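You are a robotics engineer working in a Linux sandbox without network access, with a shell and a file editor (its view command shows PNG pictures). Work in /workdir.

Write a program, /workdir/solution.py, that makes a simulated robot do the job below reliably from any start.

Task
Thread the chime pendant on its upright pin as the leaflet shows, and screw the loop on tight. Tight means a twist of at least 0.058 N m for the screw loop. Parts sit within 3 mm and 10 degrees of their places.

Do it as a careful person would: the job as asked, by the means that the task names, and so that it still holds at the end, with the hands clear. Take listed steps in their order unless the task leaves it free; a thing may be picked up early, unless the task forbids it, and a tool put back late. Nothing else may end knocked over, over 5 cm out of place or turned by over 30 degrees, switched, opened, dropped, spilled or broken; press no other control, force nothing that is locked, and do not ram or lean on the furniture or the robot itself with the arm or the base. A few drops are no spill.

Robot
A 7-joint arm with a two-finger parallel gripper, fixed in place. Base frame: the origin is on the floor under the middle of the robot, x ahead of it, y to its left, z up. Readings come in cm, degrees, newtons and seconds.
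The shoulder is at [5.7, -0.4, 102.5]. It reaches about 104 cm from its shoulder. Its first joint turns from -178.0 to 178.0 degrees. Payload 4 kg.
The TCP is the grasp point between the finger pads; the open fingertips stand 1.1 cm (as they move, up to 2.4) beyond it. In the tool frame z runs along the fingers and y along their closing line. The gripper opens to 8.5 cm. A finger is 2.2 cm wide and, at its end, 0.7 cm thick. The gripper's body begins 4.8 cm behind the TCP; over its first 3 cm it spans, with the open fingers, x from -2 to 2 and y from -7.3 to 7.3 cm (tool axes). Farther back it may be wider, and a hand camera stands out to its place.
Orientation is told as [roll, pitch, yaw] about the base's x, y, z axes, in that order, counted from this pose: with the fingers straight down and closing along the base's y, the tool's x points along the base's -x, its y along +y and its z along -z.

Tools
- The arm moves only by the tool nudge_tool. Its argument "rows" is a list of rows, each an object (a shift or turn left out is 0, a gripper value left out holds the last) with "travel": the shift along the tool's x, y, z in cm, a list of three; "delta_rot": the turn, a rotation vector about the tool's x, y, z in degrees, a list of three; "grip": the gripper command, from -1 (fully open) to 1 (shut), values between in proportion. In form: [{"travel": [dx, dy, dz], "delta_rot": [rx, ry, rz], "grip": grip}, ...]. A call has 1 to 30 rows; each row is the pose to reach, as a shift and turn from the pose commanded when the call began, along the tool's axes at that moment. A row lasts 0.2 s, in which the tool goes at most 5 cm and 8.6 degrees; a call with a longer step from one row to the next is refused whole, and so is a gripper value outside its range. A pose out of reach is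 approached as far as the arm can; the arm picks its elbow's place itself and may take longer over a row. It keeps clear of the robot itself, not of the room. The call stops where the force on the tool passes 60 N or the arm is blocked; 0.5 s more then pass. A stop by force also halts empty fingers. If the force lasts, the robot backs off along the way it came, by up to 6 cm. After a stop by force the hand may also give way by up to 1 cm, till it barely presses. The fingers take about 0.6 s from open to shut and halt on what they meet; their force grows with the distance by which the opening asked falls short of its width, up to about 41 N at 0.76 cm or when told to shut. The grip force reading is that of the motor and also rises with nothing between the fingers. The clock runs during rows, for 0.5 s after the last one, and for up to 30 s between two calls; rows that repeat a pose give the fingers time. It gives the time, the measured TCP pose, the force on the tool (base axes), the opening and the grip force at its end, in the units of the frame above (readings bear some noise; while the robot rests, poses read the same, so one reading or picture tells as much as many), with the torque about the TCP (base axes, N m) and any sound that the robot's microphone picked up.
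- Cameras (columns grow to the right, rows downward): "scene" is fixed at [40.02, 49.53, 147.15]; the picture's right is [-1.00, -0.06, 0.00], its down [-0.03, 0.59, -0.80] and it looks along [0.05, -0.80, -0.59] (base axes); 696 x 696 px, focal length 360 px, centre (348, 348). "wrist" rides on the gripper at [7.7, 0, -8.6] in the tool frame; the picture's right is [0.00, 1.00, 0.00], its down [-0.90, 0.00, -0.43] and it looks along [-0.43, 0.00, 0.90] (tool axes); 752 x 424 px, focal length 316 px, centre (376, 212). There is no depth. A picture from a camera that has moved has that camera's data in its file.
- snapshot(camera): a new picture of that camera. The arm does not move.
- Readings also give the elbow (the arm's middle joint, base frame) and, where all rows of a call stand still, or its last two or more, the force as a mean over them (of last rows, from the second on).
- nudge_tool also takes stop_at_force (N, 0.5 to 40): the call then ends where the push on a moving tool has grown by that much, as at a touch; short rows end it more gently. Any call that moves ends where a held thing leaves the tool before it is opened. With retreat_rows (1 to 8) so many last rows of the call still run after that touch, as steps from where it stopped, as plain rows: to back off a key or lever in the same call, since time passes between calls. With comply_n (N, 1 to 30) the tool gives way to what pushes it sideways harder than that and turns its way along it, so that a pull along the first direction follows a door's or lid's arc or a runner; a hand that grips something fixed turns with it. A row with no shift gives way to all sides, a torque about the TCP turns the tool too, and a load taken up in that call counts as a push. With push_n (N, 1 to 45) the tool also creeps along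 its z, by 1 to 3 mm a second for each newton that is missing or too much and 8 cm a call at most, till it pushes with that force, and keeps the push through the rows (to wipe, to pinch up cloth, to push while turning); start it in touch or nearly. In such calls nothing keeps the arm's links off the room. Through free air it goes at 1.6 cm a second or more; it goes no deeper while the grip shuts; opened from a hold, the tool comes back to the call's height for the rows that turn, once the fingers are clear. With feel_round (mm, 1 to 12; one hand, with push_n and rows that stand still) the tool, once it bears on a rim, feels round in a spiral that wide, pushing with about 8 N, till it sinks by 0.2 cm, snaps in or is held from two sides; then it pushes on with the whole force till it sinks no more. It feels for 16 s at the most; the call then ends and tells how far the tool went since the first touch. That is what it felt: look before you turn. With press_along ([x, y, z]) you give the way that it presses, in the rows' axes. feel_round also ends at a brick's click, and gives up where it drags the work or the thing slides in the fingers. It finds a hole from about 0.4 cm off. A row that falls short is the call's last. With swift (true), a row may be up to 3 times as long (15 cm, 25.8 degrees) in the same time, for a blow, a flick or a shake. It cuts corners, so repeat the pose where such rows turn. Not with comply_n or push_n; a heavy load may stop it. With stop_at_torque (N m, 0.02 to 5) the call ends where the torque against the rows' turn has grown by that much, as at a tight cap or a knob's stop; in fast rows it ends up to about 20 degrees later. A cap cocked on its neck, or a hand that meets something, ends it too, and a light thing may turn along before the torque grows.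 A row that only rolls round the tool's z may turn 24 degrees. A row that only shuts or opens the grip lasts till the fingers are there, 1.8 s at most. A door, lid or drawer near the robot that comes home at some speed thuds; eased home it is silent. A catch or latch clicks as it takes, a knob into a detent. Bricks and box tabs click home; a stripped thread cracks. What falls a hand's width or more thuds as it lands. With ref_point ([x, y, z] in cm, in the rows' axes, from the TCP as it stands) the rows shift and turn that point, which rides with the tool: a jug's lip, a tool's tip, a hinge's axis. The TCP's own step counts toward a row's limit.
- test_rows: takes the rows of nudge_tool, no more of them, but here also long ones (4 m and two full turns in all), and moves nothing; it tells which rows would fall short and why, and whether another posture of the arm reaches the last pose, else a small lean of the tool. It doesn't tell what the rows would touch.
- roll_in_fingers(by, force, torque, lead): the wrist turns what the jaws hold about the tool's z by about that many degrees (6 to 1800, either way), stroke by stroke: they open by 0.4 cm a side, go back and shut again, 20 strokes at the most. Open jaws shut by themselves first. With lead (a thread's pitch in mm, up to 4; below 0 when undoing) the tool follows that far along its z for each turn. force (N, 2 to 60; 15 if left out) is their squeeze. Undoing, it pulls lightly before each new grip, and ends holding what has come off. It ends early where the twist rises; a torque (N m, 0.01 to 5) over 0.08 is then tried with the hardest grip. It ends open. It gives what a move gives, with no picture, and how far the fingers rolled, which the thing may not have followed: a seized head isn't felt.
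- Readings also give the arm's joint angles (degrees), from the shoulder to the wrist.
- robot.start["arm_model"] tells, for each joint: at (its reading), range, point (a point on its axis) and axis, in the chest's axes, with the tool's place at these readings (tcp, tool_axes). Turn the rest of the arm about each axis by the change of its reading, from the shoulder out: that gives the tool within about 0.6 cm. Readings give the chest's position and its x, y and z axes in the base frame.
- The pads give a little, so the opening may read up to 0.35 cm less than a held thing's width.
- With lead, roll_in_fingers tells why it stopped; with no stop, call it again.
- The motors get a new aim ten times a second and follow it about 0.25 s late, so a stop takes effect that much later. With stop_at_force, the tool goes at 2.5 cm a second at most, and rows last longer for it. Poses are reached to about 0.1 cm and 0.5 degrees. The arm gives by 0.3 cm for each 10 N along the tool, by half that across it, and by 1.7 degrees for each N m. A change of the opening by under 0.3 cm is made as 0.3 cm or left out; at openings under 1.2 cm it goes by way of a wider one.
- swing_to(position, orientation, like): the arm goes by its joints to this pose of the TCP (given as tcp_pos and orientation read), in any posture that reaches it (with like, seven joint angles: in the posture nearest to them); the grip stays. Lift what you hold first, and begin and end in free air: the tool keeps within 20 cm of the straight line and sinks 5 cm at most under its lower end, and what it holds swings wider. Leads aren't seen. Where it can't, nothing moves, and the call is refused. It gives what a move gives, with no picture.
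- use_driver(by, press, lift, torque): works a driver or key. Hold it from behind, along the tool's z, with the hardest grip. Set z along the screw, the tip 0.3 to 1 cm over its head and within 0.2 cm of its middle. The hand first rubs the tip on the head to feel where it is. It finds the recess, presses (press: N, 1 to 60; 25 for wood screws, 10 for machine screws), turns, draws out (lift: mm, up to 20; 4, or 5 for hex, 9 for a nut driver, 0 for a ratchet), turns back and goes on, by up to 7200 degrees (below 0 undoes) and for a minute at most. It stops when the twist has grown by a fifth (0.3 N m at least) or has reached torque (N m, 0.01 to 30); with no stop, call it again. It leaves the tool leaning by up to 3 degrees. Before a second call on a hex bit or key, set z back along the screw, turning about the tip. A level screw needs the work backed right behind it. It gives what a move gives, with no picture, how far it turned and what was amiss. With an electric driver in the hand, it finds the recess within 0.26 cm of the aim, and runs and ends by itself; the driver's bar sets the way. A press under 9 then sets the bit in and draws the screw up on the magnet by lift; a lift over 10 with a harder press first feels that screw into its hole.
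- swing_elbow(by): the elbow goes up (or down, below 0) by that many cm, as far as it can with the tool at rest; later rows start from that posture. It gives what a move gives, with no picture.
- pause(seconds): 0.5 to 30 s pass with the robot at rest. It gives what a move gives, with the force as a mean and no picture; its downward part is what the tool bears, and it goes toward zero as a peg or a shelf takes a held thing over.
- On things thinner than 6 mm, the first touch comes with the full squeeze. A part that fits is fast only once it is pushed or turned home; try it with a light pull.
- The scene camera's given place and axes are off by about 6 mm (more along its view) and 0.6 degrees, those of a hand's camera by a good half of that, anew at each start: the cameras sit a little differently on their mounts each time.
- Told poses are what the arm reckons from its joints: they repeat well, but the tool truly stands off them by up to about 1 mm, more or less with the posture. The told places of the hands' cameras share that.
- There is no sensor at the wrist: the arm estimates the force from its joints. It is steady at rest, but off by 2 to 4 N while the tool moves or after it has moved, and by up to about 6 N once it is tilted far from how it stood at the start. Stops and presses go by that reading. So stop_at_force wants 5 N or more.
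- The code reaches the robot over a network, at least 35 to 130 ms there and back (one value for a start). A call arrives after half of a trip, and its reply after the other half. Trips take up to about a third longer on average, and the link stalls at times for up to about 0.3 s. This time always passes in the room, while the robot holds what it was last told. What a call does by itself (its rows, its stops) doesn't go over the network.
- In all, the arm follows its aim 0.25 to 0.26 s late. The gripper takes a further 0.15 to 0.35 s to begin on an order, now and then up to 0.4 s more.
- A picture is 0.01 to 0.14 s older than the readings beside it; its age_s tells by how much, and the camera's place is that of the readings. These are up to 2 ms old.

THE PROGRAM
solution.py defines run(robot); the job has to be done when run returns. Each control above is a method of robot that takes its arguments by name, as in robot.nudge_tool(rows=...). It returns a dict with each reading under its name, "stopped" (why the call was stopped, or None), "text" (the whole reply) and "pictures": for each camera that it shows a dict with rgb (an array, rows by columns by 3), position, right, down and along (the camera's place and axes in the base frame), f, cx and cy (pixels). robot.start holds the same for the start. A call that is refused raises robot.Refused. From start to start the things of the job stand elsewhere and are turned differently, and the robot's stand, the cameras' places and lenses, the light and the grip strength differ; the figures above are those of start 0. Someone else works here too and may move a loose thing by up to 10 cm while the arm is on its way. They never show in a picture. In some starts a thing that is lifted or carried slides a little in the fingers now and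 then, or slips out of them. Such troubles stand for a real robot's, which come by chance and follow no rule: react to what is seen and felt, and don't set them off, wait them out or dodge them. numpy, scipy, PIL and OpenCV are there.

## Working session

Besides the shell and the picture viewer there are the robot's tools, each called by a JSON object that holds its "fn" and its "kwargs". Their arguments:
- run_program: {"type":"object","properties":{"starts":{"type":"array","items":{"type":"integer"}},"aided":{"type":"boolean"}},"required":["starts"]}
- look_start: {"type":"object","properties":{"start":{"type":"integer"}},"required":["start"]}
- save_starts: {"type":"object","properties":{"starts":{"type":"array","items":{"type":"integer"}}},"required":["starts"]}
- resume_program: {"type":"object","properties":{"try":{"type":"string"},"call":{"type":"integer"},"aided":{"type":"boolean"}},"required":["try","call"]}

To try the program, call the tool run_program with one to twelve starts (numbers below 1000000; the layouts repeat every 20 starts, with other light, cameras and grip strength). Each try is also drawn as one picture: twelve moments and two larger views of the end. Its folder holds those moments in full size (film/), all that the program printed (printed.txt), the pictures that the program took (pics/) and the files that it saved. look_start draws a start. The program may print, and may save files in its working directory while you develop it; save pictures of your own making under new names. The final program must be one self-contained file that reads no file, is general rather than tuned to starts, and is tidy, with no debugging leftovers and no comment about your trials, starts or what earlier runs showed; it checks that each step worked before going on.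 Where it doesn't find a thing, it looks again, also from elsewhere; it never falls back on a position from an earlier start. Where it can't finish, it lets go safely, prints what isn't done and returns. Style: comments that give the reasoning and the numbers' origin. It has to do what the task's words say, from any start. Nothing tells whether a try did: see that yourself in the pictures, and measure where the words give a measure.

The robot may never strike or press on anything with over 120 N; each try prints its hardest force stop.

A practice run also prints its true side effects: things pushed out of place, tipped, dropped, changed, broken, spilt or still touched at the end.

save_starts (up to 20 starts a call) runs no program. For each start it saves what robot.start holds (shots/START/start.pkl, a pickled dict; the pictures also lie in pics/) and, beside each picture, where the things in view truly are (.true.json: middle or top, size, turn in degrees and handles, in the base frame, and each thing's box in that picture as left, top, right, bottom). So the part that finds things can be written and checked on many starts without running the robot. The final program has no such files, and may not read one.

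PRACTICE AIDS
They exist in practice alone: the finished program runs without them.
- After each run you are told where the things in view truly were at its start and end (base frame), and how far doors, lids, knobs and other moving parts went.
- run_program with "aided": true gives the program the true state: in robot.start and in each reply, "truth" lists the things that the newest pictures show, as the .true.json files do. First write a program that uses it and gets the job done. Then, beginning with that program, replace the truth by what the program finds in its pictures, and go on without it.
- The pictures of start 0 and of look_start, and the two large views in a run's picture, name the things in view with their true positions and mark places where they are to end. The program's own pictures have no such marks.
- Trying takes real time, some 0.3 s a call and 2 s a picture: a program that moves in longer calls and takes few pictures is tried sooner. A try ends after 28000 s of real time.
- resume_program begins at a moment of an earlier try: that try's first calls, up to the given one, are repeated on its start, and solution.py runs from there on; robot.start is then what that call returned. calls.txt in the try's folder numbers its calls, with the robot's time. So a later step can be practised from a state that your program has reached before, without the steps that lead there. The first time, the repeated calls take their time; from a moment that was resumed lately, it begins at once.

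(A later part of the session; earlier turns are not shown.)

```bash
cd /workdir && ls && cat mk.sh && wc -l p1_vision.py p2_arm.py p3_job.py && cat p1_vision.py
```

```text
a.txt
an1.py
an2.py
an3.py
b.txt
cal.py
data.py
dbg.py
drop.py
ed.py
eye.py
fit.py
kin.py
lg.sh
lib0.py
lib1.py
mk.sh
mounts.pkl
mounts2.pkl
near.py
old_gather.py
p1_v3.py
p1_v4.py
p1_v5.py
p1_vision.py
p2_arm.py
p2_v2.py
p2_v4.py
p2_v5.py
p3_job.py
p3_v2.py
p3_v3.py
p3_v4.py
p3_v5.py
params.pkl
pics
rec.py
res.py
runs
samples.pkl
shots
skew.py
slides.pkl
sol.py
solution.py
start0
t1.py
t2.py
t3.py
t4.py
t5.py
t6.py
t7.py
tr.py
tune.py
tune2.py
u1.py
u10.py
u11.py
u12.py
u13.py
u14.py
u15.py
u16.py
u17.py
u18.py
u19.py
u2.py
u3.py
u4.py
u5.py
u6.py
u7.py
u8.py
u9.py
v1.py
v2.py
v3.py
v4.py
view
vw.py
#!/bin/sh
cd /workdir
cat p1_vision.py p2_arm.py p3_job.py > sol.py
if [ "$1" = clean ]; then cat sol.py > solution.py; else cat sol.py dbg.py > solution.py; fi
if [ "$1" = drop ]; then sed "s/__DROPS__/$2/; s/__SEED__/${3:-0}/; s/__MAXROW__/${4:-30}/" drop.py >> solution.py; fi
python -c "import solution" && wc -l solution.py
  613 p1_vision.py
  175 p2_arm.py
  603 p3_job.py
 1391 total
"""Thread the chime pendant on its upright pin and screw the loop on tight.

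The hand camera does all the finding. It is first calibrated from a few views of
the bead board. Each part is then found by fitting its outline to the pictures,
gripped from above, aimed at the pin's tip as both appear in one picture, slid
down the pin, and checked in its place. A part that slides in the fingers is set
down and gripped anew; one that falls is looked for, and stood up if it lies.

Lengths are in cm and angles in degrees, in the base frame unless said otherwise.
"""
import contextlib
import itertools
from dataclasses import dataclass, replace

import cv2
import numpy as np
from scipy.optimize import least_squares, minimize
from scipy.sparse import coo_matrix
from scipy.sparse.csgraph import connected_components
from scipy.spatial.transform import Rotation

X, Y, Z = np.eye(3)


class Failure(Exception):
    """The job can't go on; the text says why."""


class Mishap(Exception):
    """A try at a step went wrong, but the step can be begun anew."""


def length(v):
    return np.linalg.norm(v, axis=-1)


def unit(v):
    return v / length(v)[..., None]


def apart(a, b):
    """Distance between points as seen from above."""
    return length(np.asarray(a)[..., :2] - np.asarray(b)[..., :2])


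def at_height(point, z):
    return np.array([point[0], point[1], z])


def turn(axis, angle):
    return Rotation.from_rotvec(np.multiply(axis, angle), degrees=True).as_matrix()


def angle_between(a, b):
    return np.degrees(np.arccos(np.clip(a @ b, -1, 1)))


def bearing(v):
    """The direction of a vector as seen from above."""
    return np.degrees(np.arctan2(v[1], v[0]))


def lattice(*spans):
    """All sums of steps along some directions; a span is (direction, reach, step)."""
    lines = [np.arange(-round(reach / step), round(reach / step) + 1)[:, None] * step * np.asarray(way)
             for way, reach, step in spans]
    return np.array([sum(steps) for steps in itertools.product(*lines)])


# ------------------------------------------------------------------ the kit

def circle(radius, height, n=36):
    t = np.arange(n) * 2 * np.pi / n
    return np.c_[radius * np.cos(t), radius * np.sin(t), np.full(n, height)]


def barrel(*profile):
    """Points of a turned body that is alike at both ends, from (radius, height) pairs."""
    return np.vstack([circle(r, side * h) for r, h in profile for side in (1, -1)])


@dataclass(frozen=True, eq=False)
class Kind:
    """A kind of part. Its own frame has the origin in its middle and z along its hole.

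    The outlines were measured in calibrated close-up pictures of the parts.
    """
    name: str
    width: float
    height: float
    hue: float            # degrees on the colour wheel; None for silver
    tint: tuple           # weights of R, G and B under which it stands out from the felt
    bodies: tuple         # sets of points whose hulls make its silhouette
    rings: tuple          # circular edges seen from above: (style, radius, height, weight)
    toe: float = 0.1      # how far above its foot the fingertips take it
    mouth: float = 0.0    # how far above its foot the hole begins
    under: tuple = None   # its rings as seen from below, where those differ

    @property
    def wide(self):
        return self.width > 3

    @property
    def symmetric(self):
        """Whether it may go on the pin either end first."""
        return self.under is None and self is not LOOP


def bead(name, radius, half, hue, tint):
    body = barrel((radius - 0.12, half), (radius - 0.035, half / 2), (radius - 0.015, 0))
    return Kind(name, 2 * radius, 2 * half, hue, tint, (body,), (('hole', 0.195, half - 0.11, 0.25),))


GOLD, SILVER = (0.5, 0.5, -1), (0, 0, 1)
CARNELIAN = bead('carnelian bead', 0.65, 0.45, 18, (1, -0.5, -0.5))
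LAPIS = bead('lapis bead', 0.65, 0.45, 229, (-0.5, -0.5, 1))
TURQUOISE = bead('turquoise bead', 0.75, 0.5, 184, (-1, 0.5, 0.5))
SPACER = Kind('fluted spacer', 1.4, 0.5, 43, (0.5, 0.5, -0.8),
              (np.vstack([circle(0.62, 0.25), circle(0.53, -0.19)]),), (('hole', 0.23, 0.11, 0.25),), toe=0.0)
BALL = Kind('chime ball', 1.6, 1.4, 41, GOLD, (barrel((0.41, 0.7), (0.56, 0.53), (0.7, 0.28), (0.76, 0)),),
            (('hole', 0.195, 0.57, 0.25),), toe=0.35)
BAND = Kind('gilt band', 4.5, 0.9, 38, GOLD, (barrel((2.27, 0.44)),), (('hole', 1.84, 0.03, 0.75),))
# Cup and cap are the same pierced dome, hollow side up and down: rim, middle ring and hub.
# The fingers take it by its rim, which is 0.5 tall.
HOLLOW = (('wire', 1.99, 0.70, 1.0), ('wire', 1.26, -0.42, 0.5),
          ('disc', 0.455, -0.37, 0.2), ('hole', 0.27, -0.37, 0.1))
DOMED = (('wire', 2.0, -0.24, 1.0), ('wire', 1.26, 0.43, 0.5),
         ('disc', 0.455, 0.71, 0.2), ('hole', 0.22, 0.71, 0.1))
RIM = barrel((2.05, 0.25))
CUP = Kind('pierced dome (cup)', 4.1, 1.5, None, SILVER, (RIM + 0.5 * Z,), HOLLOW, toe=0.9, under=DOMED)
CAP = Kind('pierced dome (cap)', 4.1, 1.5, None, SILVER, (RIM - 0.5 * Z,), DOMED, mouth=1.15, under=HOLLOW)
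# The loop's barrel mirrors the felt, so only its shoulder and its eye show.
EYE = np.vstack([circle(0.6, side)[:, [0, 2, 1]] + [0, 0, 0.55] for side in (0.05, -0.05)])
LOOP = Kind('screw loop', 1.3, 2.3, None, SILVER, (circle(0.6, -0.42), EYE), (), toe=0.2)
# The bright thread at the pin's end, with the origin at its point.
PIN_TIP = Kind('pin', 0.3, 0.0, None, SILVER,
               (np.vstack([circle(0.06, -0.06), circle(0.14, -0.26), circle(0.14, -0.7)]),), ())

# The wooden posts that the parts stand on; an empty one looks much like a gilt part.
POST = Kind('post', 0.9, 0.7, 32, GOLD, (barrel((0.45, 0.35)),), ())
LOOK_ALIKES = (SPACER, BALL, POST)

# Heights above the board's felt. The pin stands on a square block in the board's middle.
TABLE_TOP, POST_TOP, BLOCK_TOP, PIN_TOP = -1.2, POST.height, 1.7, 11.1
BOARD_SIZE, FELT_SIZE, BLOCK_SIZE = (17, 46), (16.5, 45.5), 4
FELT_COLOUR = np.array([0.91, 1.02, 0.98])    # R, G and B in white light

# The leaflet's steps: the part, the height of its foot on the pin, and how far above that it is
# let go. The fingers don't fit into the cup or the band, hence the larger gaps of ball and cap.
LEAFLET = [(CARNELIAN, 2.0, 0.1), (SPACER, 2.9, 0.1), (CUP, 3.4, 0.15), (BALL, 3.8, 0.9),
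           (BAND, 4.5, 0.2), (CAP, 5.1, 0.3), (SPACER, 6.6, 0.15), (TURQUOISE, 7.1, 0.15),
           (LAPIS, 8.1, 0.15), (SPACER, 9.0, 0.15), (CARNELIAN, 9.5, 0.15), (LOOP, 10.4, 0.0)]


@dataclass(eq=False)
class Part:
    kind: Kind
    centre: np.ndarray
    rot: np.ndarray
    score: float = 0.0

    @property
    def tilt(self):
        return angle_between(self.rot[:, 2], Z)

    @property
    def spin(self):
        return bearing(self.rot[:, 0])

    @property
    def upright(self):
        """A bead rests on an end or on its side, so a moderate tilt is only an error of the fit."""
        return self.tilt < (6 if self.kind.wide else 15 if self.kind is BALL else 45)

    @property
    def overturned(self):
        return self.kind.wide and self.tilt > 100

    @property
    def bottom(self):
        return self.centre[2] - (self.kind.height * abs(self.rot[2, 2]) + self.kind.width * length(self.rot[:2, 2])) / 2

    def point(self, height):
        """The point of its axis so far above its foot."""
        return self.centre + self.rot[:, 2] * (height - self.kind.height / 2)

    def rims(self):
        """Points on the ends of the cylinder that holds it."""
        return self.centre + barrel((self.kind.width / 2, self.kind.height / 2)) @ self.rot.T

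    def hides(self, point, eye):
        """Whether it stands between a point and an eye."""
        way, sight = self.centre - point, unit(eye - point)
        return way @ sight > 0 and length(np.cross(way, sight)) < self.kind.width / 2

    def moved(self, origin, rot):
        """The part as it is placed by a frame in which it is given."""
        return replace(self, centre=origin + rot @ self.centre, rot=rot @ self.rot)

    def relative(self, origin, rot):
        return self.moved(-origin @ rot, rot.T)


# ------------------------------------------------------------------ pictures

FINGER_ROW = 250    # picture rows from here on may show the fingers


class View:
    """A hand camera picture and where it was taken.

    mount corrects the told place: a shift and a turn in the camera's own axes. drift is the
    constant by which the camera's told place and the told TCP disagree; balance the colour gains.
    """

    def __init__(self, picture, mount=np.zeros(6), drift=np.zeros(3), balance=np.ones(3)):
        axes = Rotation.from_matrix(np.array([picture[k] for k in ('right', 'down', 'along')]).T).as_matrix()
        self.eye = np.array(picture['position']) - drift + axes @ mount[:3]
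        self.rot = axes @ turn(mount[3:], 1)
        self.f = picture['f']
        self.middle = np.array([picture['cx'], picture['cy']]) - 0.5    # pixel centres
        self.rgb, self.fields = np.float32(picture['rgb'] * balance), {}

    def pixel(self, points):
        q = (points - self.eye) @ self.rot
        return q[..., :2] / np.maximum(q[..., 2:], 0.1) * self.f + self.middle

    def ray(self, pixels):
        return unit(np.c_[(pixels - self.middle) / self.f, np.ones(len(pixels))] @ self.rot.T)

    def shows(self, points, margin=2):
        """Whether points lie in the part of the picture that the fingers never cover."""
        uv = self.pixel(points)
        return ((uv > margin) & (uv < np.array([self.rgb.shape[1], FINGER_ROW]) - margin)).all(-1)

    def plan(self, image, points):
        """An image of this view laid onto a grid of points; NaN where they aren't shown."""
        uv = self.pixel(points).astype(np.float32)
        return np.where(self.shows(points), cv2.remap(image, uv, None, cv2.INTER_LINEAR), np.nan)

    def edges(self, tint, pixels):
        """The gradient of a tint at some pixels, scaled so that any clear edge gives about 1."""
        if tint not in self.fields:
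            grey = cv2.GaussianBlur(self.rgb @ np.float32(tint), (0, 0), 0.6)
            slope = np.dstack([cv2.Scharr(grey, -1, 1, 0), cv2.Scharr(grey, -1, 0, 1)])
            power = (slope ** 2).sum(2)
            grain = 9 * np.median(power)    # three times the usual slope is still noise
            self.fields[tint] = slope / np.sqrt(cv2.GaussianBlur(power, (0, 0), 2.5) + grain)[..., None]
        return cv2.remap(self.fields[tint], pixels.astype(np.float32), None, cv2.INTER_LINEAR)


def calibrate(pictures):
    """The camera's mounting error, under which all rays to each feature meet, and the points where they do."""
    sift = cv2.SIFT_create(1200, contrastThreshold=0.012, enable_precise_upscale=True)
    found = [sift.detectAndCompute(cv2.cvtColor(p['rgb'], cv2.COLOR_RGB2GRAY), None) for p in pictures]
    pixels = [np.array([k.pt for k in keys]) for keys, _ in found]
    first = np.cumsum([0] + [len(p) for p in pixels])
    views = [View(p) for p in pictures]
    links = []
    for i, j in itertools.combinations(range(len(views)), 2):
        pairs = np.array([(a.queryIdx, a.trainIdx)
                          for a, b in cv2.BFMatcher().knnMatch(found[i][1], found[j][1], k=2)
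                          if a.distance < 0.75 * b.distance], int).reshape(-1, 2)
        a, b = pixels[i][pairs[:, 0]], pixels[j][pairs[:, 1]]
        across = np.cross(views[i].ray(a), views[j].ray(b))
        near = np.abs(across @ (views[i].eye - views[j].eye)) < 2 * length(across)
        links.append((pairs + first[[i, j]])[near & (length(a - b) > 4)])    # the fingers stand still
    links = np.vstack(links)
    graph = coo_matrix((np.ones(len(links)), links.T), shape=(first[-1], first[-1]))
    track = connected_components(graph, directed=False)[1]
    camera, pixels = np.repeat(np.arange(len(views)), np.diff(first)), np.vstack(pixels)

    def meet(mount, use):
        """For each ray, the point that is nearest to all of its track, and by how many pixels it misses that."""
        views = [View(p, mount) for p in pictures]
        rays = np.vstack([v.ray(pixels[use & (camera == i)]) for i, v in enumerate(views)])
        eyes = np.array([v.eye for v in views])[camera[use]]
        index = np.unique(track[use], return_inverse=True)[1]
        square = np.eye(3) - rays[:, :, None] * rays[:, None]
        a, b = np.zeros((index.max() + 1, 3, 3)), np.zeros((index.max() + 1, 3, 1))
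        np.add.at(a, index, square)
        np.add.at(b, index, square @ eyes[:, :, None])
        points = np.linalg.solve(a + 1e-9 * np.eye(3), b)[index, :, 0]
        return points, (unit(points - eyes) - rays) * views[0].f

    mount, long = np.zeros(6), np.bincount(track)[track] >= 3
    for limit in (25, 4, 1.5, 1):    # pixels; false matches drop out as the fit closes in
        use = long & ~np.isin(track, track[long][length(meet(mount, long)[1]) > limit])
        if use.sum() < 150:
            raise Failure('the hand camera could not be calibrated')
        # The error is told to be some 0.4 cm and 0.4 degrees, which serves as a weak prior.
        mount = least_squares(lambda m: np.r_[meet(m, use)[1].ravel(), m / 0.4], mount,
                              loss='soft_l1', f_scale=limit / 4).x
    return mount, np.unique(meet(mount, use)[0], axis=0)


# ------------------------------------------------------------------ fitting outlines

CLEAR = 0.7    # a part's own outline scores 1 to 2; on bare felt, outlines stay under 0.4
SURE = 1.1     # and on the edges of some other thing, under this


def outward(curve):
    """Outward normals of a closed curve of pixels."""
    ahead = np.roll(curve, -1, 0) - np.roll(curve, 1, 0)
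    normals = np.c_[ahead[:, 1], -ahead[:, 0]] / (length(ahead)[:, None] + 1e-9)
    return normals * np.sign(((curve - curve.mean(0)) * normals).sum())


def hull(pixels):
    """Evenly spaced pixels on the convex hull of some others."""
    corners = cv2.convexHull(pixels.astype(np.float32))[:, 0]
    corners = np.vstack([corners, corners[:1]]).astype(float)
< truncated lines 406-419 >
...d.under else 1
    pixels, normals = [], []
    for body in kind.bodies:
        curve = hull(view.pixel(part.centre + body @ (part.rot if kind.under else rot).T))
        pixels.append(curve)
        normals.append(outward(curve) * solid / len(curve))
    for style, radius, height, weight in rings:
        curve = view.pixel(part.centre + circle(radius, height, 48 if radius > 1 else 16) @ rot.T)
        out = outward(curve)
        if style == 'wire':    # two edges; with the blur they lie 0.08 to either side
            half = 0.082 * view.f / length(sight)
            pixels += [curve + half * out, curve - half * out]
            normals += [out * weight / len(curve) / 2, -out * weight / len(curve) / 2]
        else:    # seen edge-on, a ring closes up
            pixels.append(curve)
            normals.append(out * (weight if style == 'disc' else -weight) * min(1, 2 * abs(facing)) / len(curve))
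    return np.vstack(pixels), np.vstack(normals)


def agreement(part, views, shifts=np.zeros((1, 3))):
    """How well the pictures' edges follow the part's outline, for each small shift of it."""
    total = 0
    for view in views:
        pixels, normals = outline(part, view)
        moved = view.pixel(part.centre + shifts) - view.pixel(part.centre)
        total = total - (view.edges(part.kind.tint, pixels + moved[:, None]) * normals).sum((1, 2))
    return total / len(views)


def best_shift(part, views, shifts):
    scores = agreement(part, views, shifts)
    return replace(part, centre=part.centre + shifts[scores.argmax()], score=scores.max())


def polish(part, views, ways, axes=()):
    """The best pose nearby, shifting along `ways` and turning about its own `axes` only."""
    ways, axes = np.reshape(ways, (-1, 3)), np.reshape(axes, (-1, 3))
    count = len(ways) + len(axes)

    def posed(x):    # one unit moves the outline by about a pixel
        return replace(part, centre=part.centre + 0.05 * x[:len(ways)] @ ways,
                       rot=part.rot @ turn(x[len(ways):] @ axes, 6 / part.kind.width))

    best = minimize(lambda x: -agreement(posed(x), views)[0], np.zeros(count), method='Nelder-Mead',
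                    options=dict(initial_simplex=np.vstack([np.zeros(count), np.eye(count)]),
                                 xatol=0.05, fatol=1e-3))
    return replace(posed(best.x), score=-best.fun)


def fit(part, views, ways, reach, axes=()):
    """Search within `reach` along some directions, then polish."""
    step = 0.06 if len(ways) < 3 else 0.1
    return polish(best_shift(part, views, lattice(*[(way, reach, step) for way in ways])), views, ways, axes)


def by_hole(ball, view):
    """The ball turned as its hole shows; its outline is too round to tell that.

    The hole is a small dark spot. It scores 0.3 to 1, the shade between highlights about 0.1.
    """
    rots = Rotation.from_euler('yz', list(itertools.product(range(0, 91, 3), range(0, 360, 3))), True).as_matrix()
    size = int(0.9 * view.f / length(view.eye - ball.centre)) | 1
    dark = cv2.morphologyEx(np.log(view.rgb[..., :2].sum(2) + 20), cv2.MORPH_BLACKHAT,
                            cv2.getStructuringElement(cv2.MORPH_ELLIPSE, (size, size)))
    facing = rots[:, :, 2] @ unit(view.eye - ball.centre)
    hole = np.vstack([circle(0.07, 0.6, 4), circle(0.16, 0.6, 8)])
    pixels = view.pixel(ball.centre + np.sign(facing)[:, None, None] * (hole @ rots.transpose(0, 2, 1)))
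    scores = np.minimum(np.abs(facing), 0.5) * cv2.remap(dark, np.float32(pixels), None, cv2.INTER_LINEAR).mean(1)
    best = scores.argmax()
    return replace(ball, rot=rots[best] * ([1, 1, 1] if facing[best] > 0 else [1, -1, -1]), score=scores[best])


# ------------------------------------------------------------------ finding things

def grid(centre, half, step):
    """A level square grid of points."""
    line = np.arange(-half, half + step / 2, step)
    return centre + line[:, None, None] * X + line[None, :, None] * Y


def blend(plans):
    """The mean of several views' plans; 0 where none shows the place."""
    return np.nansum(plans, 0) / np.maximum(np.isfinite(plans).sum(0), 1)


@dataclass
class Board:
    centre: np.ndarray    # on the felt
    yaw: float            # of its short axis, which points away from the robot
    balance: np.ndarray   # colour gains that give the felt its daylight colour

    @property
    def z(self):
        return self.centre[2]

    def local(self, points):
        return (points - self.centre) @ turn(Z, self.yaw)

    def margin(self, points):
        """How far points lie inside the board's edge."""
        return (np.array(BOARD_SIZE) / 2 - np.abs(self.local(points)[..., :2])).min(-1)

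    def ground(self, points):
        """The height of what a thing would rest on at some points: block, felt or table."""
        on_block = np.abs(self.local(points)[..., :2]).max(-1) < BLOCK_SIZE / 2
        return self.z + np.select([on_block, self.margin(points) > 0], [BLOCK_TOP, 0], TABLE_TOP)


def find_board(view):
    """The green felt of the bead board, or None if it isn't wholly in view.

    Its outline is cast onto a level plane; the known size then gives the distance.
    """
    smooth = cv2.blur(view.rgb, (5, 5)) + 1
    green = smooth[..., 1] / np.sqrt(smooth[..., 0] * smooth[..., 2])    # hardly minds warm or cold light
    for level in (1.03, 1.05, 1.015, 1.07, 1.0, 1.09):    # grey gives about 0.99, the felt 0.08 more
        mask = cv2.morphologyEx(np.uint8(green > level), cv2.MORPH_OPEN, np.ones((5, 5)))
        for contour in cv2.findContours(mask, cv2.RETR_EXTERNAL, cv2.CHAIN_APPROX_SIMPLE)[0]:
            pixels = contour[:, 0]
            if cv2.contourArea(contour) < 8000 or pixels.min() < 2 or (pixels + 2 >= mask.shape[::-1]).any():
                continue
            rays = view.ray(pixels)
            flat = np.float32(rays[:, :2] / -rays[:, 2:])
            middle, size, yaw = cv2.minAreaRect(flat)
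            depth = FELT_SIZE[1] / max(size)
            if abs(min(size) * depth - FELT_SIZE[0]) < 1.2 and cv2.contourArea(flat) > 0.85 * np.prod(size):
                inside = cv2.drawContours(np.zeros_like(mask), [contour], 0, 1, cv2.FILLED)
                colour = np.median(smooth[inside > 0], axis=0)
                balance = FELT_COLOUR * colour.mean() / colour
                if balance.max() < 1.5 * balance.min():    # a colour cast is milder; brown wood needs 2
                    return Board(view.eye + depth * np.array([*middle, -1]),
                                 (yaw + (90 if size[0] > size[1] else 0) + 90) % 180 - 90, balance)
    return None


def showing(views, point, radius):
    """The six nearest views that show all of a ball of that radius about a point."""
    views = [v for v in views if v.shows(point, radius * v.f / length(v.eye - point))]
    return sorted(views, key=lambda v: length(v.eye - point))[:6]


def find_leaflet(features, board):
    """Points all over the leaflet, which leans back behind the board; its print gives most features there."""
    x, y, z = board.local(features).T
    on = (x > BOARD_SIZE[0] / 2) & (x < 25) & (np.abs(y) < BOARD_SIZE[1] / 2) & (z > 1)
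    if on.sum() < 20:
        return np.empty((0, 3))
    plane = least_squares(lambda p: (p[0] + p[1] * y + p[2] * z - x)[on], [10, 0, 0.5], loss='cauchy', f_scale=0.2).x
    y, z = np.mgrid[y[on].min() - 2:y[on].max() + 2:0.7, TABLE_TOP:22:0.7].reshape(2, -1)
    return board.centre + np.c_[plane[0] + plane[1] * y + plane[2] * z, y, z] @ turn(Z, -board.yaw)


def find_pin(views, board):
    """The pin's tip, from the views that show it against the felt; against paper it looks dark."""
    def behind(view):
        return guess + (guess - view.eye) * PIN_TOP / (view.eye[2] - guess[2])

    guess = board.centre + PIN_TOP * Z
    views = showing([v for v in views if board.margin(behind(v)) > 1], guess, 0)
    if len(views) < 2:
        return None
    tip = fit(Part(PIN_TIP, guess, np.eye(3)), views, (X, Y), 0.8)
    return tip if tip.score > 0.4 else None    # it is only three pixels wide from here


def colour_spots(kind, views, board):
    """The places on and around the board that stand out most by a kind's colour."""
    step = 0.2
    points = grid(board.centre, 34, step)
    points[..., 2] = board.ground(points) + (POST_TOP + kind.height) / 2
    plans = []
    for view in views:
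        hue, saturation, value = cv2.split(cv2.cvtColor(view.rgb, cv2.COLOR_RGB2HSV))
        light = value / (cv2.medianBlur(np.uint8(np.minimum(value, 255)), 61) + np.float32(5))    # against the surroundings
        if kind.hue is None:
            colour = np.clip(light - 1.1, 0, 0.5) * (saturation < 0.25)
        else:
            off = (hue - kind.hue + 180) % 360 - 180
            colour = np.exp(-(off / 13) ** 2) * np.clip(saturation - 0.2, 0, 0.3) * np.minimum(light, 1.5)
        plans.append(view.plan(np.float32(colour), points))
    colour, cells = blend(plans), kind.width / step
    if kind is BAND:    # its colour peaks in its middle when summed around a circle; that of its wooden bar doesn't
        ring = np.abs(length(grid(0 * Z, 2.4, step)) - 2.05) < 0.3
        colour, cells = cv2.filter2D(colour, -1, ring / ring.sum()), cells / 4
    amount = cv2.GaussianBlur(colour, (0, 0), 0.45 * cells) - cv2.GaussianBlur(colour, (0, 0), 0.9 * cells)
    peaks = (amount == cv2.dilate(amount, np.ones((int(cells) | 1,) * 2))) & (amount > 0.003)
    # The leaflet stands close behind the board, so little room is searched on that side.
    peaks &= (board.margin(points) > -10) & (board.local(points)[..., 0] < BOARD_SIZE[0] / 2 + 1)
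    spots = points[peaks][np.argsort(-amount[peaks])]
    return [*spots[board.margin(spots) > 0][:12], *spots[board.margin(spots) <= 0][:4]]


def stances(kind, fallen):
    """The ways in which a part may stand, or also lie once it has fallen."""
    tilts = [0]
    if fallen:
        tilts += [15, 30, 50, 150, 165, 180] if kind.under else [15, 30, 45] if kind is BAND else [45, 90]
    spins = range(0, 180, 30) if kind is LOOP else [0]
    return [turn(Z, way) @ turn(Y, tilt) @ turn(Z, spin) for tilt in tilts
            for way in (range(0, 360, 30) if tilt % 180 else [0]) for spin in spins]


def has_colour(part, views):
    """Whether the pictures show the kind's colour just inside the part's outline."""
    samples = []
    for view in views:
        pixels, normals = outline(part, view)
        inside = np.float32([pixels - 2 * unit(normals)])
        samples.append(cv2.remap(view.rgb, inside, None, cv2.INTER_LINEAR))
    hue, saturation, _ = cv2.cvtColor(np.median(np.hstack(samples), 1, keepdims=True), cv2.COLOR_RGB2HSV)[0, 0]
    if part.kind.hue is None:
        return saturation < 0.2
    return saturation > 0.2 and abs((hue - part.kind.hue + 180) % 360 - 180) < 12    # gold to carnelian is 24


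def examine(kind, views, spot, fallen):
    """The best fit of a kind of part near a spot, or None if there is no such part."""
    views = showing(views, spot, kind.width / 2)
    if len(views) < 2:
        return None
    reach = 1.2 if kind.wide else 0.6
    shifts = lattice((X, reach, 0.12), (Y, reach, 0.12), (Z, 1.8 if fallen else 0.75, 0.15))
    tries = sorted((best_shift(Part(kind, spot, rot), views, shifts) for rot in stances(kind, fallen)),
                   key=lambda p: -p.score)[:3]
    axes = ([X, Y] if fallen else []) + ([Z] if kind is LOOP else [])
    part = max((polish(p, views, (X, Y, Z), axes) for p in tries), key=lambda p: p.score)
    if part.tilt > 90 and kind.symmetric:
        part.rot = part.rot * [1, -1, -1]
    return part if part.score > CLEAR and has_colour(part, views) else None


def find_parts(kinds, views, board, known, fallen=False):
    """A part for each of the kinds, as far as they are found, apart from the known things."""
    def free(kind, spot, others):    # a small outline may fit on a wide part, but not the other way round
        return all(length(spot - p.centre) > 0.4 * (kind.width + p.kind.width)
                   for p in others if p.kind.wide or not kind.wide)

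    def unhidden(spot):    # the views in which no known thing stands before it
        return [v for v in views if not any(p.hides(spot, v.eye) for p in known)]

    def genuine(part):    # a thing's own outline fits it best
        rivals = [examine(kind, unhidden(part.centre), part.centre, fallen and kind is not POST)
                  for kind in LOOK_ALIKES if part.kind in LOOK_ALIKES and kind is not part.kind]
        return all(p.score < part.score or apart(p.centre, part.centre) > 0.6 for p in rivals if p)

    fits = [examine(kind, unhidden(spot), spot, fallen) for kind in dict.fromkeys(kinds)
            for spot in colour_spots(kind, views, board) if free(kind, spot, known)]
    wanted, found = list(kinds), []
    for part in sorted(filter(None, fits), key=lambda p: -p.score):
        if part.kind in wanted and free(part.kind, part.centre, known + found) and genuine(part):
            wanted.remove(part.kind)
            found.append(part)
    return found


def rested(part, views, board):
    """The part set exactly on what it rests on, since those heights are known better than its own."""
    kind, views = part.kind, showing(views, part.centre, 0)
    if part.upright:
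        part = replace(part, rot=turn(Z, part.spin))
    elif kind.wide:
        return part
    levels = np.unique([*board.ground(part.centre + circle(0.5, 0, 8)), board.z + POST_TOP])
    heights = levels + (kind.height if part.upright else kind.width) / 2
    tries = [fit(replace(part, centre=at_height(part.centre, z)), views, (X, Y), 0.4)
             for z in heights if views and abs(z - part.centre[2]) < 0.55]
    return max(tries, key=lambda p: p.score, default=part)


def slide(part, before, after):
    """How far a held part has moved between two views, across the line of sight.

    The camera rides with the hand, so the part's edges should stay at the same pixels.
    """
    border = cv2.convexHull(np.int32(np.round(outline(part, before)[0])))
    mask = cv2.dilate(cv2.fillConvexPoly(np.zeros(before.rgb.shape[:2], np.uint8), border, 1), np.ones((3, 3)))
    pixels = np.argwhere(mask)[:, ::-1]
    pattern = before.edges(part.kind.tint, pixels[None])[0]
    strong = np.argsort(-length(pattern))[:len(pixels) // 3]
    sight, distance = unit(part.centre - before.eye), length(part.centre - before.eye)
    points = before.eye + before.ray(pixels[strong]) * distance
    across = unit(np.cross(sight, before.rot[:, 0]))    # the jaws allow no shift along their own line
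    steps = lattice(([1, 0], 1.0, 0.02), ([0, 1], 0.4, 0.2))
    moved = before.pixel(points + (steps @ [across, sight])[:, None])
    scores = (after.edges(part.kind.tint, moved) * pattern[strong]).sum((1, 2))
    # A bead on the pin, seen behind the held one, matches about as well; so a far shift has to stand out.
    return steps[(scores * np.where(np.abs(steps[:, 0]) < 0.4, 1, 0.6)).argmax(), 0]
```

```bash
cd /workdir && cat p2_arm.py
```

```text
# ------------------------------------------------------------------ the arm

DOWN = np.diag([-1.0, 1.0, -1.0])      # the tool's axes when roll, pitch and yaw read zero
CAMERA = np.array([7.69, 0, -8.605])   # the hand camera in the tool frame
PALM = 4.8                             # the gripper's body begins so far behind the TCP
WRIST, ARM_LENGTH = 30.95, 72.6        # from the arm model: TCP to wrist, and wrist to shoulder at most
PLAY = 1.2                             # by so much the fingers open wider than the part they take
TOUCH = 6                              # N; just above the error of the force reading


def attitude(yaw, pitch=0, roll=0):
    """The tool's axes. A pitch below 0 swings the fingers away from the camera's side."""
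    return turn(Z, yaw) @ turn(Y, pitch) @ turn(X, roll) @ DOWN


def leaning(rot):
    """Whether the fingers point other than straight down."""
    return angle_between(rot[:, 2], -Z) > 5


def swing(a, b):
    """The turn from axes a to axes b, as a rotation vector in a."""
    return Rotation.from_matrix(a.T @ b).as_rotvec(degrees=True)


def fingertip(opening):
    """How far the fingertips stand beyond the TCP: 1.1 when open, more as their links swing in."""
    return 1.1 + np.sqrt(5.715 ** 2 - (opening / 2 - 0.55) ** 2) - 4.356


def hand_gap(points, position, rot, width):
    """How near some points come to the hand as it closes in, fingers first, on a part of that width."""
    tip, jaw = fingertip(width), (width + PLAY) / 2
    free = width / 2 if width > 3 else -9    # around a wide part there is room between the jaws
    # Pairs of boxes in the tool frame that are open toward the arm: from and to in x and in y, and to in z.
    back, front, inner, outer, end = np.array([(-1.1, 1.1, free, jaw + 0.7, tip),            # fingers
                                               (-2, 2, free - 1, jaw + 2.7, tip - 3.5),      # their links
                                               (-2, 2, -9, 7.3, -PALM),                      # body
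                                               (-6.5, 4.5, -9, 4.6, -7.8),                   # wrist
                                               (0, 10.7, -9, 3, -7.3)]).T                    # camera
    x, y, z = ((points - position) @ rot).T[:, :, None]
    return np.max([back - x, x - front, inner - np.abs(y), np.abs(y) - outer, z - end], axis=0).min()


def grip_command(opening):
    return float(np.clip(1 - 2 * opening / 8.5, -1, 1))


class Arm:
    """Moves to poses in the base frame.

    Rows count from the pose last commanded, which isn't told. `aim` keeps track of it and is
    drawn toward each reading, so that small errors don't add up.
    """

    def __init__(self, robot):
        self.robot = robot
        self.shoulder = np.array(robot.start['chest position']) + 6 * X
        self.note(robot.start)

    def note(self, reply, aim=None, aim_rot=None):
        self.reply, self.position, self.opening = reply, np.array(reply['tcp_pos']), reply['width']
        self.rot = attitude(*reply['orientation'][::-1])
        self.arrived = (aim is not None and not reply['stopped'] and length(self.position - aim) < 0.35
                        and length(swing(aim_rot, self.rot)) < 1.5)
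        self.aim, self.aim_rot = self.position, self.rot
        if self.arrived:
            self.aim = aim + 0.4 * (self.position - aim)
            self.aim_rot = aim_rot @ turn(swing(aim_rot, self.rot), 0.4)

    def azimuth(self, point):
        return bearing(point - self.shoulder)

    def heading(self, position, rot):
        """The yaw counted from the line to the shoulder. The last joint allows 0 to 360, no more."""
        return (bearing(rot[:, 1]) - 90 - self.azimuth(position)) % 360

    def attitude(self, position, heading, pitch=0, roll=0):
        return attitude(self.azimuth(position) + heading, pitch, roll)

    def row(self, position, spin):
        return {'travel': ((position - self.aim) @ self.aim_rot).tolist(), 'delta_rot': spin.tolist()}

    def reaches(self, position, rot):
        """Whether the arm gets to a pose, with the wrist turning the way that `travel` takes."""
        poses = [*self.halfway(position, rot), (position, rot)]
        return 'would fall short' not in self.robot.test_rows(
            rows=[self.row(p, swing(self.aim_rot, r)) for p, r in poses])['text']

    def eased(self, position, rot):
        """The attitude, made upright if the wrist can't bend so far there; higher up it can lean outward less."""
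        return rot if not leaning(rot) or self.reaches(position, rot) else attitude(bearing(rot[:, 1]) - 90)

    def halfway(self, position, rot):
        """A pose to pass if the shortest turn could run the last joint into its stop."""
        ends, middle = [self.heading(self.aim, self.aim_rot), self.heading(position, rot)], (self.aim + position) / 2
        return [(middle, self.attitude(middle, np.mean(ends)))] if np.ptp(ends) > 140 else []

    def within_reach(self, position, rot):
        """The position, drawn in toward the shoulder if the arm is too short for it."""
        wrist = position - WRIST * rot[:, 2] - self.shoulder
        excess = length(wrist[:2]) - np.sqrt(max(ARM_LENGTH ** 2 - wrist[2] ** 2, 0))
        return position - max(excess, 0) * unit(at_height(wrist, 0))

    def move(self, *positions, rot=None, opening=None, step=3.5, **options):
        """One call along straight lines through some positions; tells whether it got there."""
        rot = self.aim_rot if rot is None else rot
        spin, path = swing(self.aim_rot, rot), [self.aim]
        for position in positions:
            count = np.clip(max(length(position - path[-1]) / step, length(spin) / 7), 1, 28 // len(positions))
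            path += list(np.linspace(path[-1], position, int(np.ceil(count)) + 1)[1:])
        rows = []
        for position, share in zip(path[1:], np.linspace(0, 1, len(path))[1:]):
            position = self.within_reach(position, self.aim_rot @ turn(spin, share))
            rows.append(self.row(position, spin * share))
        if opening is not None:
            rows[0]['grip'] = grip_command(opening)
        self.note(self.robot.nudge_tool(rows=rows + rows[-1:] * 2, **options), position, rot)
        stopped = self.reply['stopped'] or ''
        if 'passed its limit' in stopped:
            raise Failure('the hand ran into something')
        if 'left the tool' in stopped:
            raise Mishap('it slipped out of the fingers')
        return self.arrived

    def travel(self, position, rot=None, opening=None, step=3.5):
        """A move through free air, which has to arrive."""
        rot = self.aim_rot if rot is None else rot
        for middle, middle_rot in self.halfway(position, rot):
            self.move(middle, rot=middle_rot)
        if not any(self.move(position, rot=rot, opening=opening, step=step) for _ in range(4)):
            raise Mishap('the arm could not get to where it was needed')

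    def settle(self, position):
        """Arrive to within 0.4 mm. The joints stick, so each correction comes with a little hop."""
        self.travel(position, step=1.5)
        for _ in range(4):
            if apart(self.position, position) < 0.04:
                break
            goal = at_height(self.aim + 0.7 * (position - self.position), position[2])
            self.move(goal + 0.3 * Z, goal)

    def feel(self, goal, step=0.4):
        """Gently along a line to a position; False if something is in the way.

        The force reading is noisy, so a touch counts only if it comes again at the same place.
        """
        way, rot, touched = unit(goal - self.aim + 1e-6), self.aim_rot, np.inf
        for _ in range(4):
            arrived = self.move(goal, rot=rot, step=step, stop_at_force=TOUCH)
            left = (goal - self.position) @ way
            if arrived or left < 0.1:
                return True
            if left > touched - 0.15:
                break
            touched = left
            self.move(goal - (left + 0.3) * way, rot=rot)
        return False

    def rise(self, z):
        if self.position[2] < z:
            above = at_height(self.aim, z)
            self.travel(above, self.eased(above, self.aim_rot))

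    def grip(self, opening):
        self.note(self.robot.nudge_tool(rows=[{'grip': grip_command(opening)}]), self.aim, self.aim_rot)

    def twist(self):
        """The torque about the vertical, as a mean over some readings at rest."""
        return np.mean([self.robot.pause(seconds=0.5)['wrist_torque'][2] for _ in range(4)])

    def picture(self):
        return self.robot.snapshot(camera='wrist')['pictures']['wrist']
```

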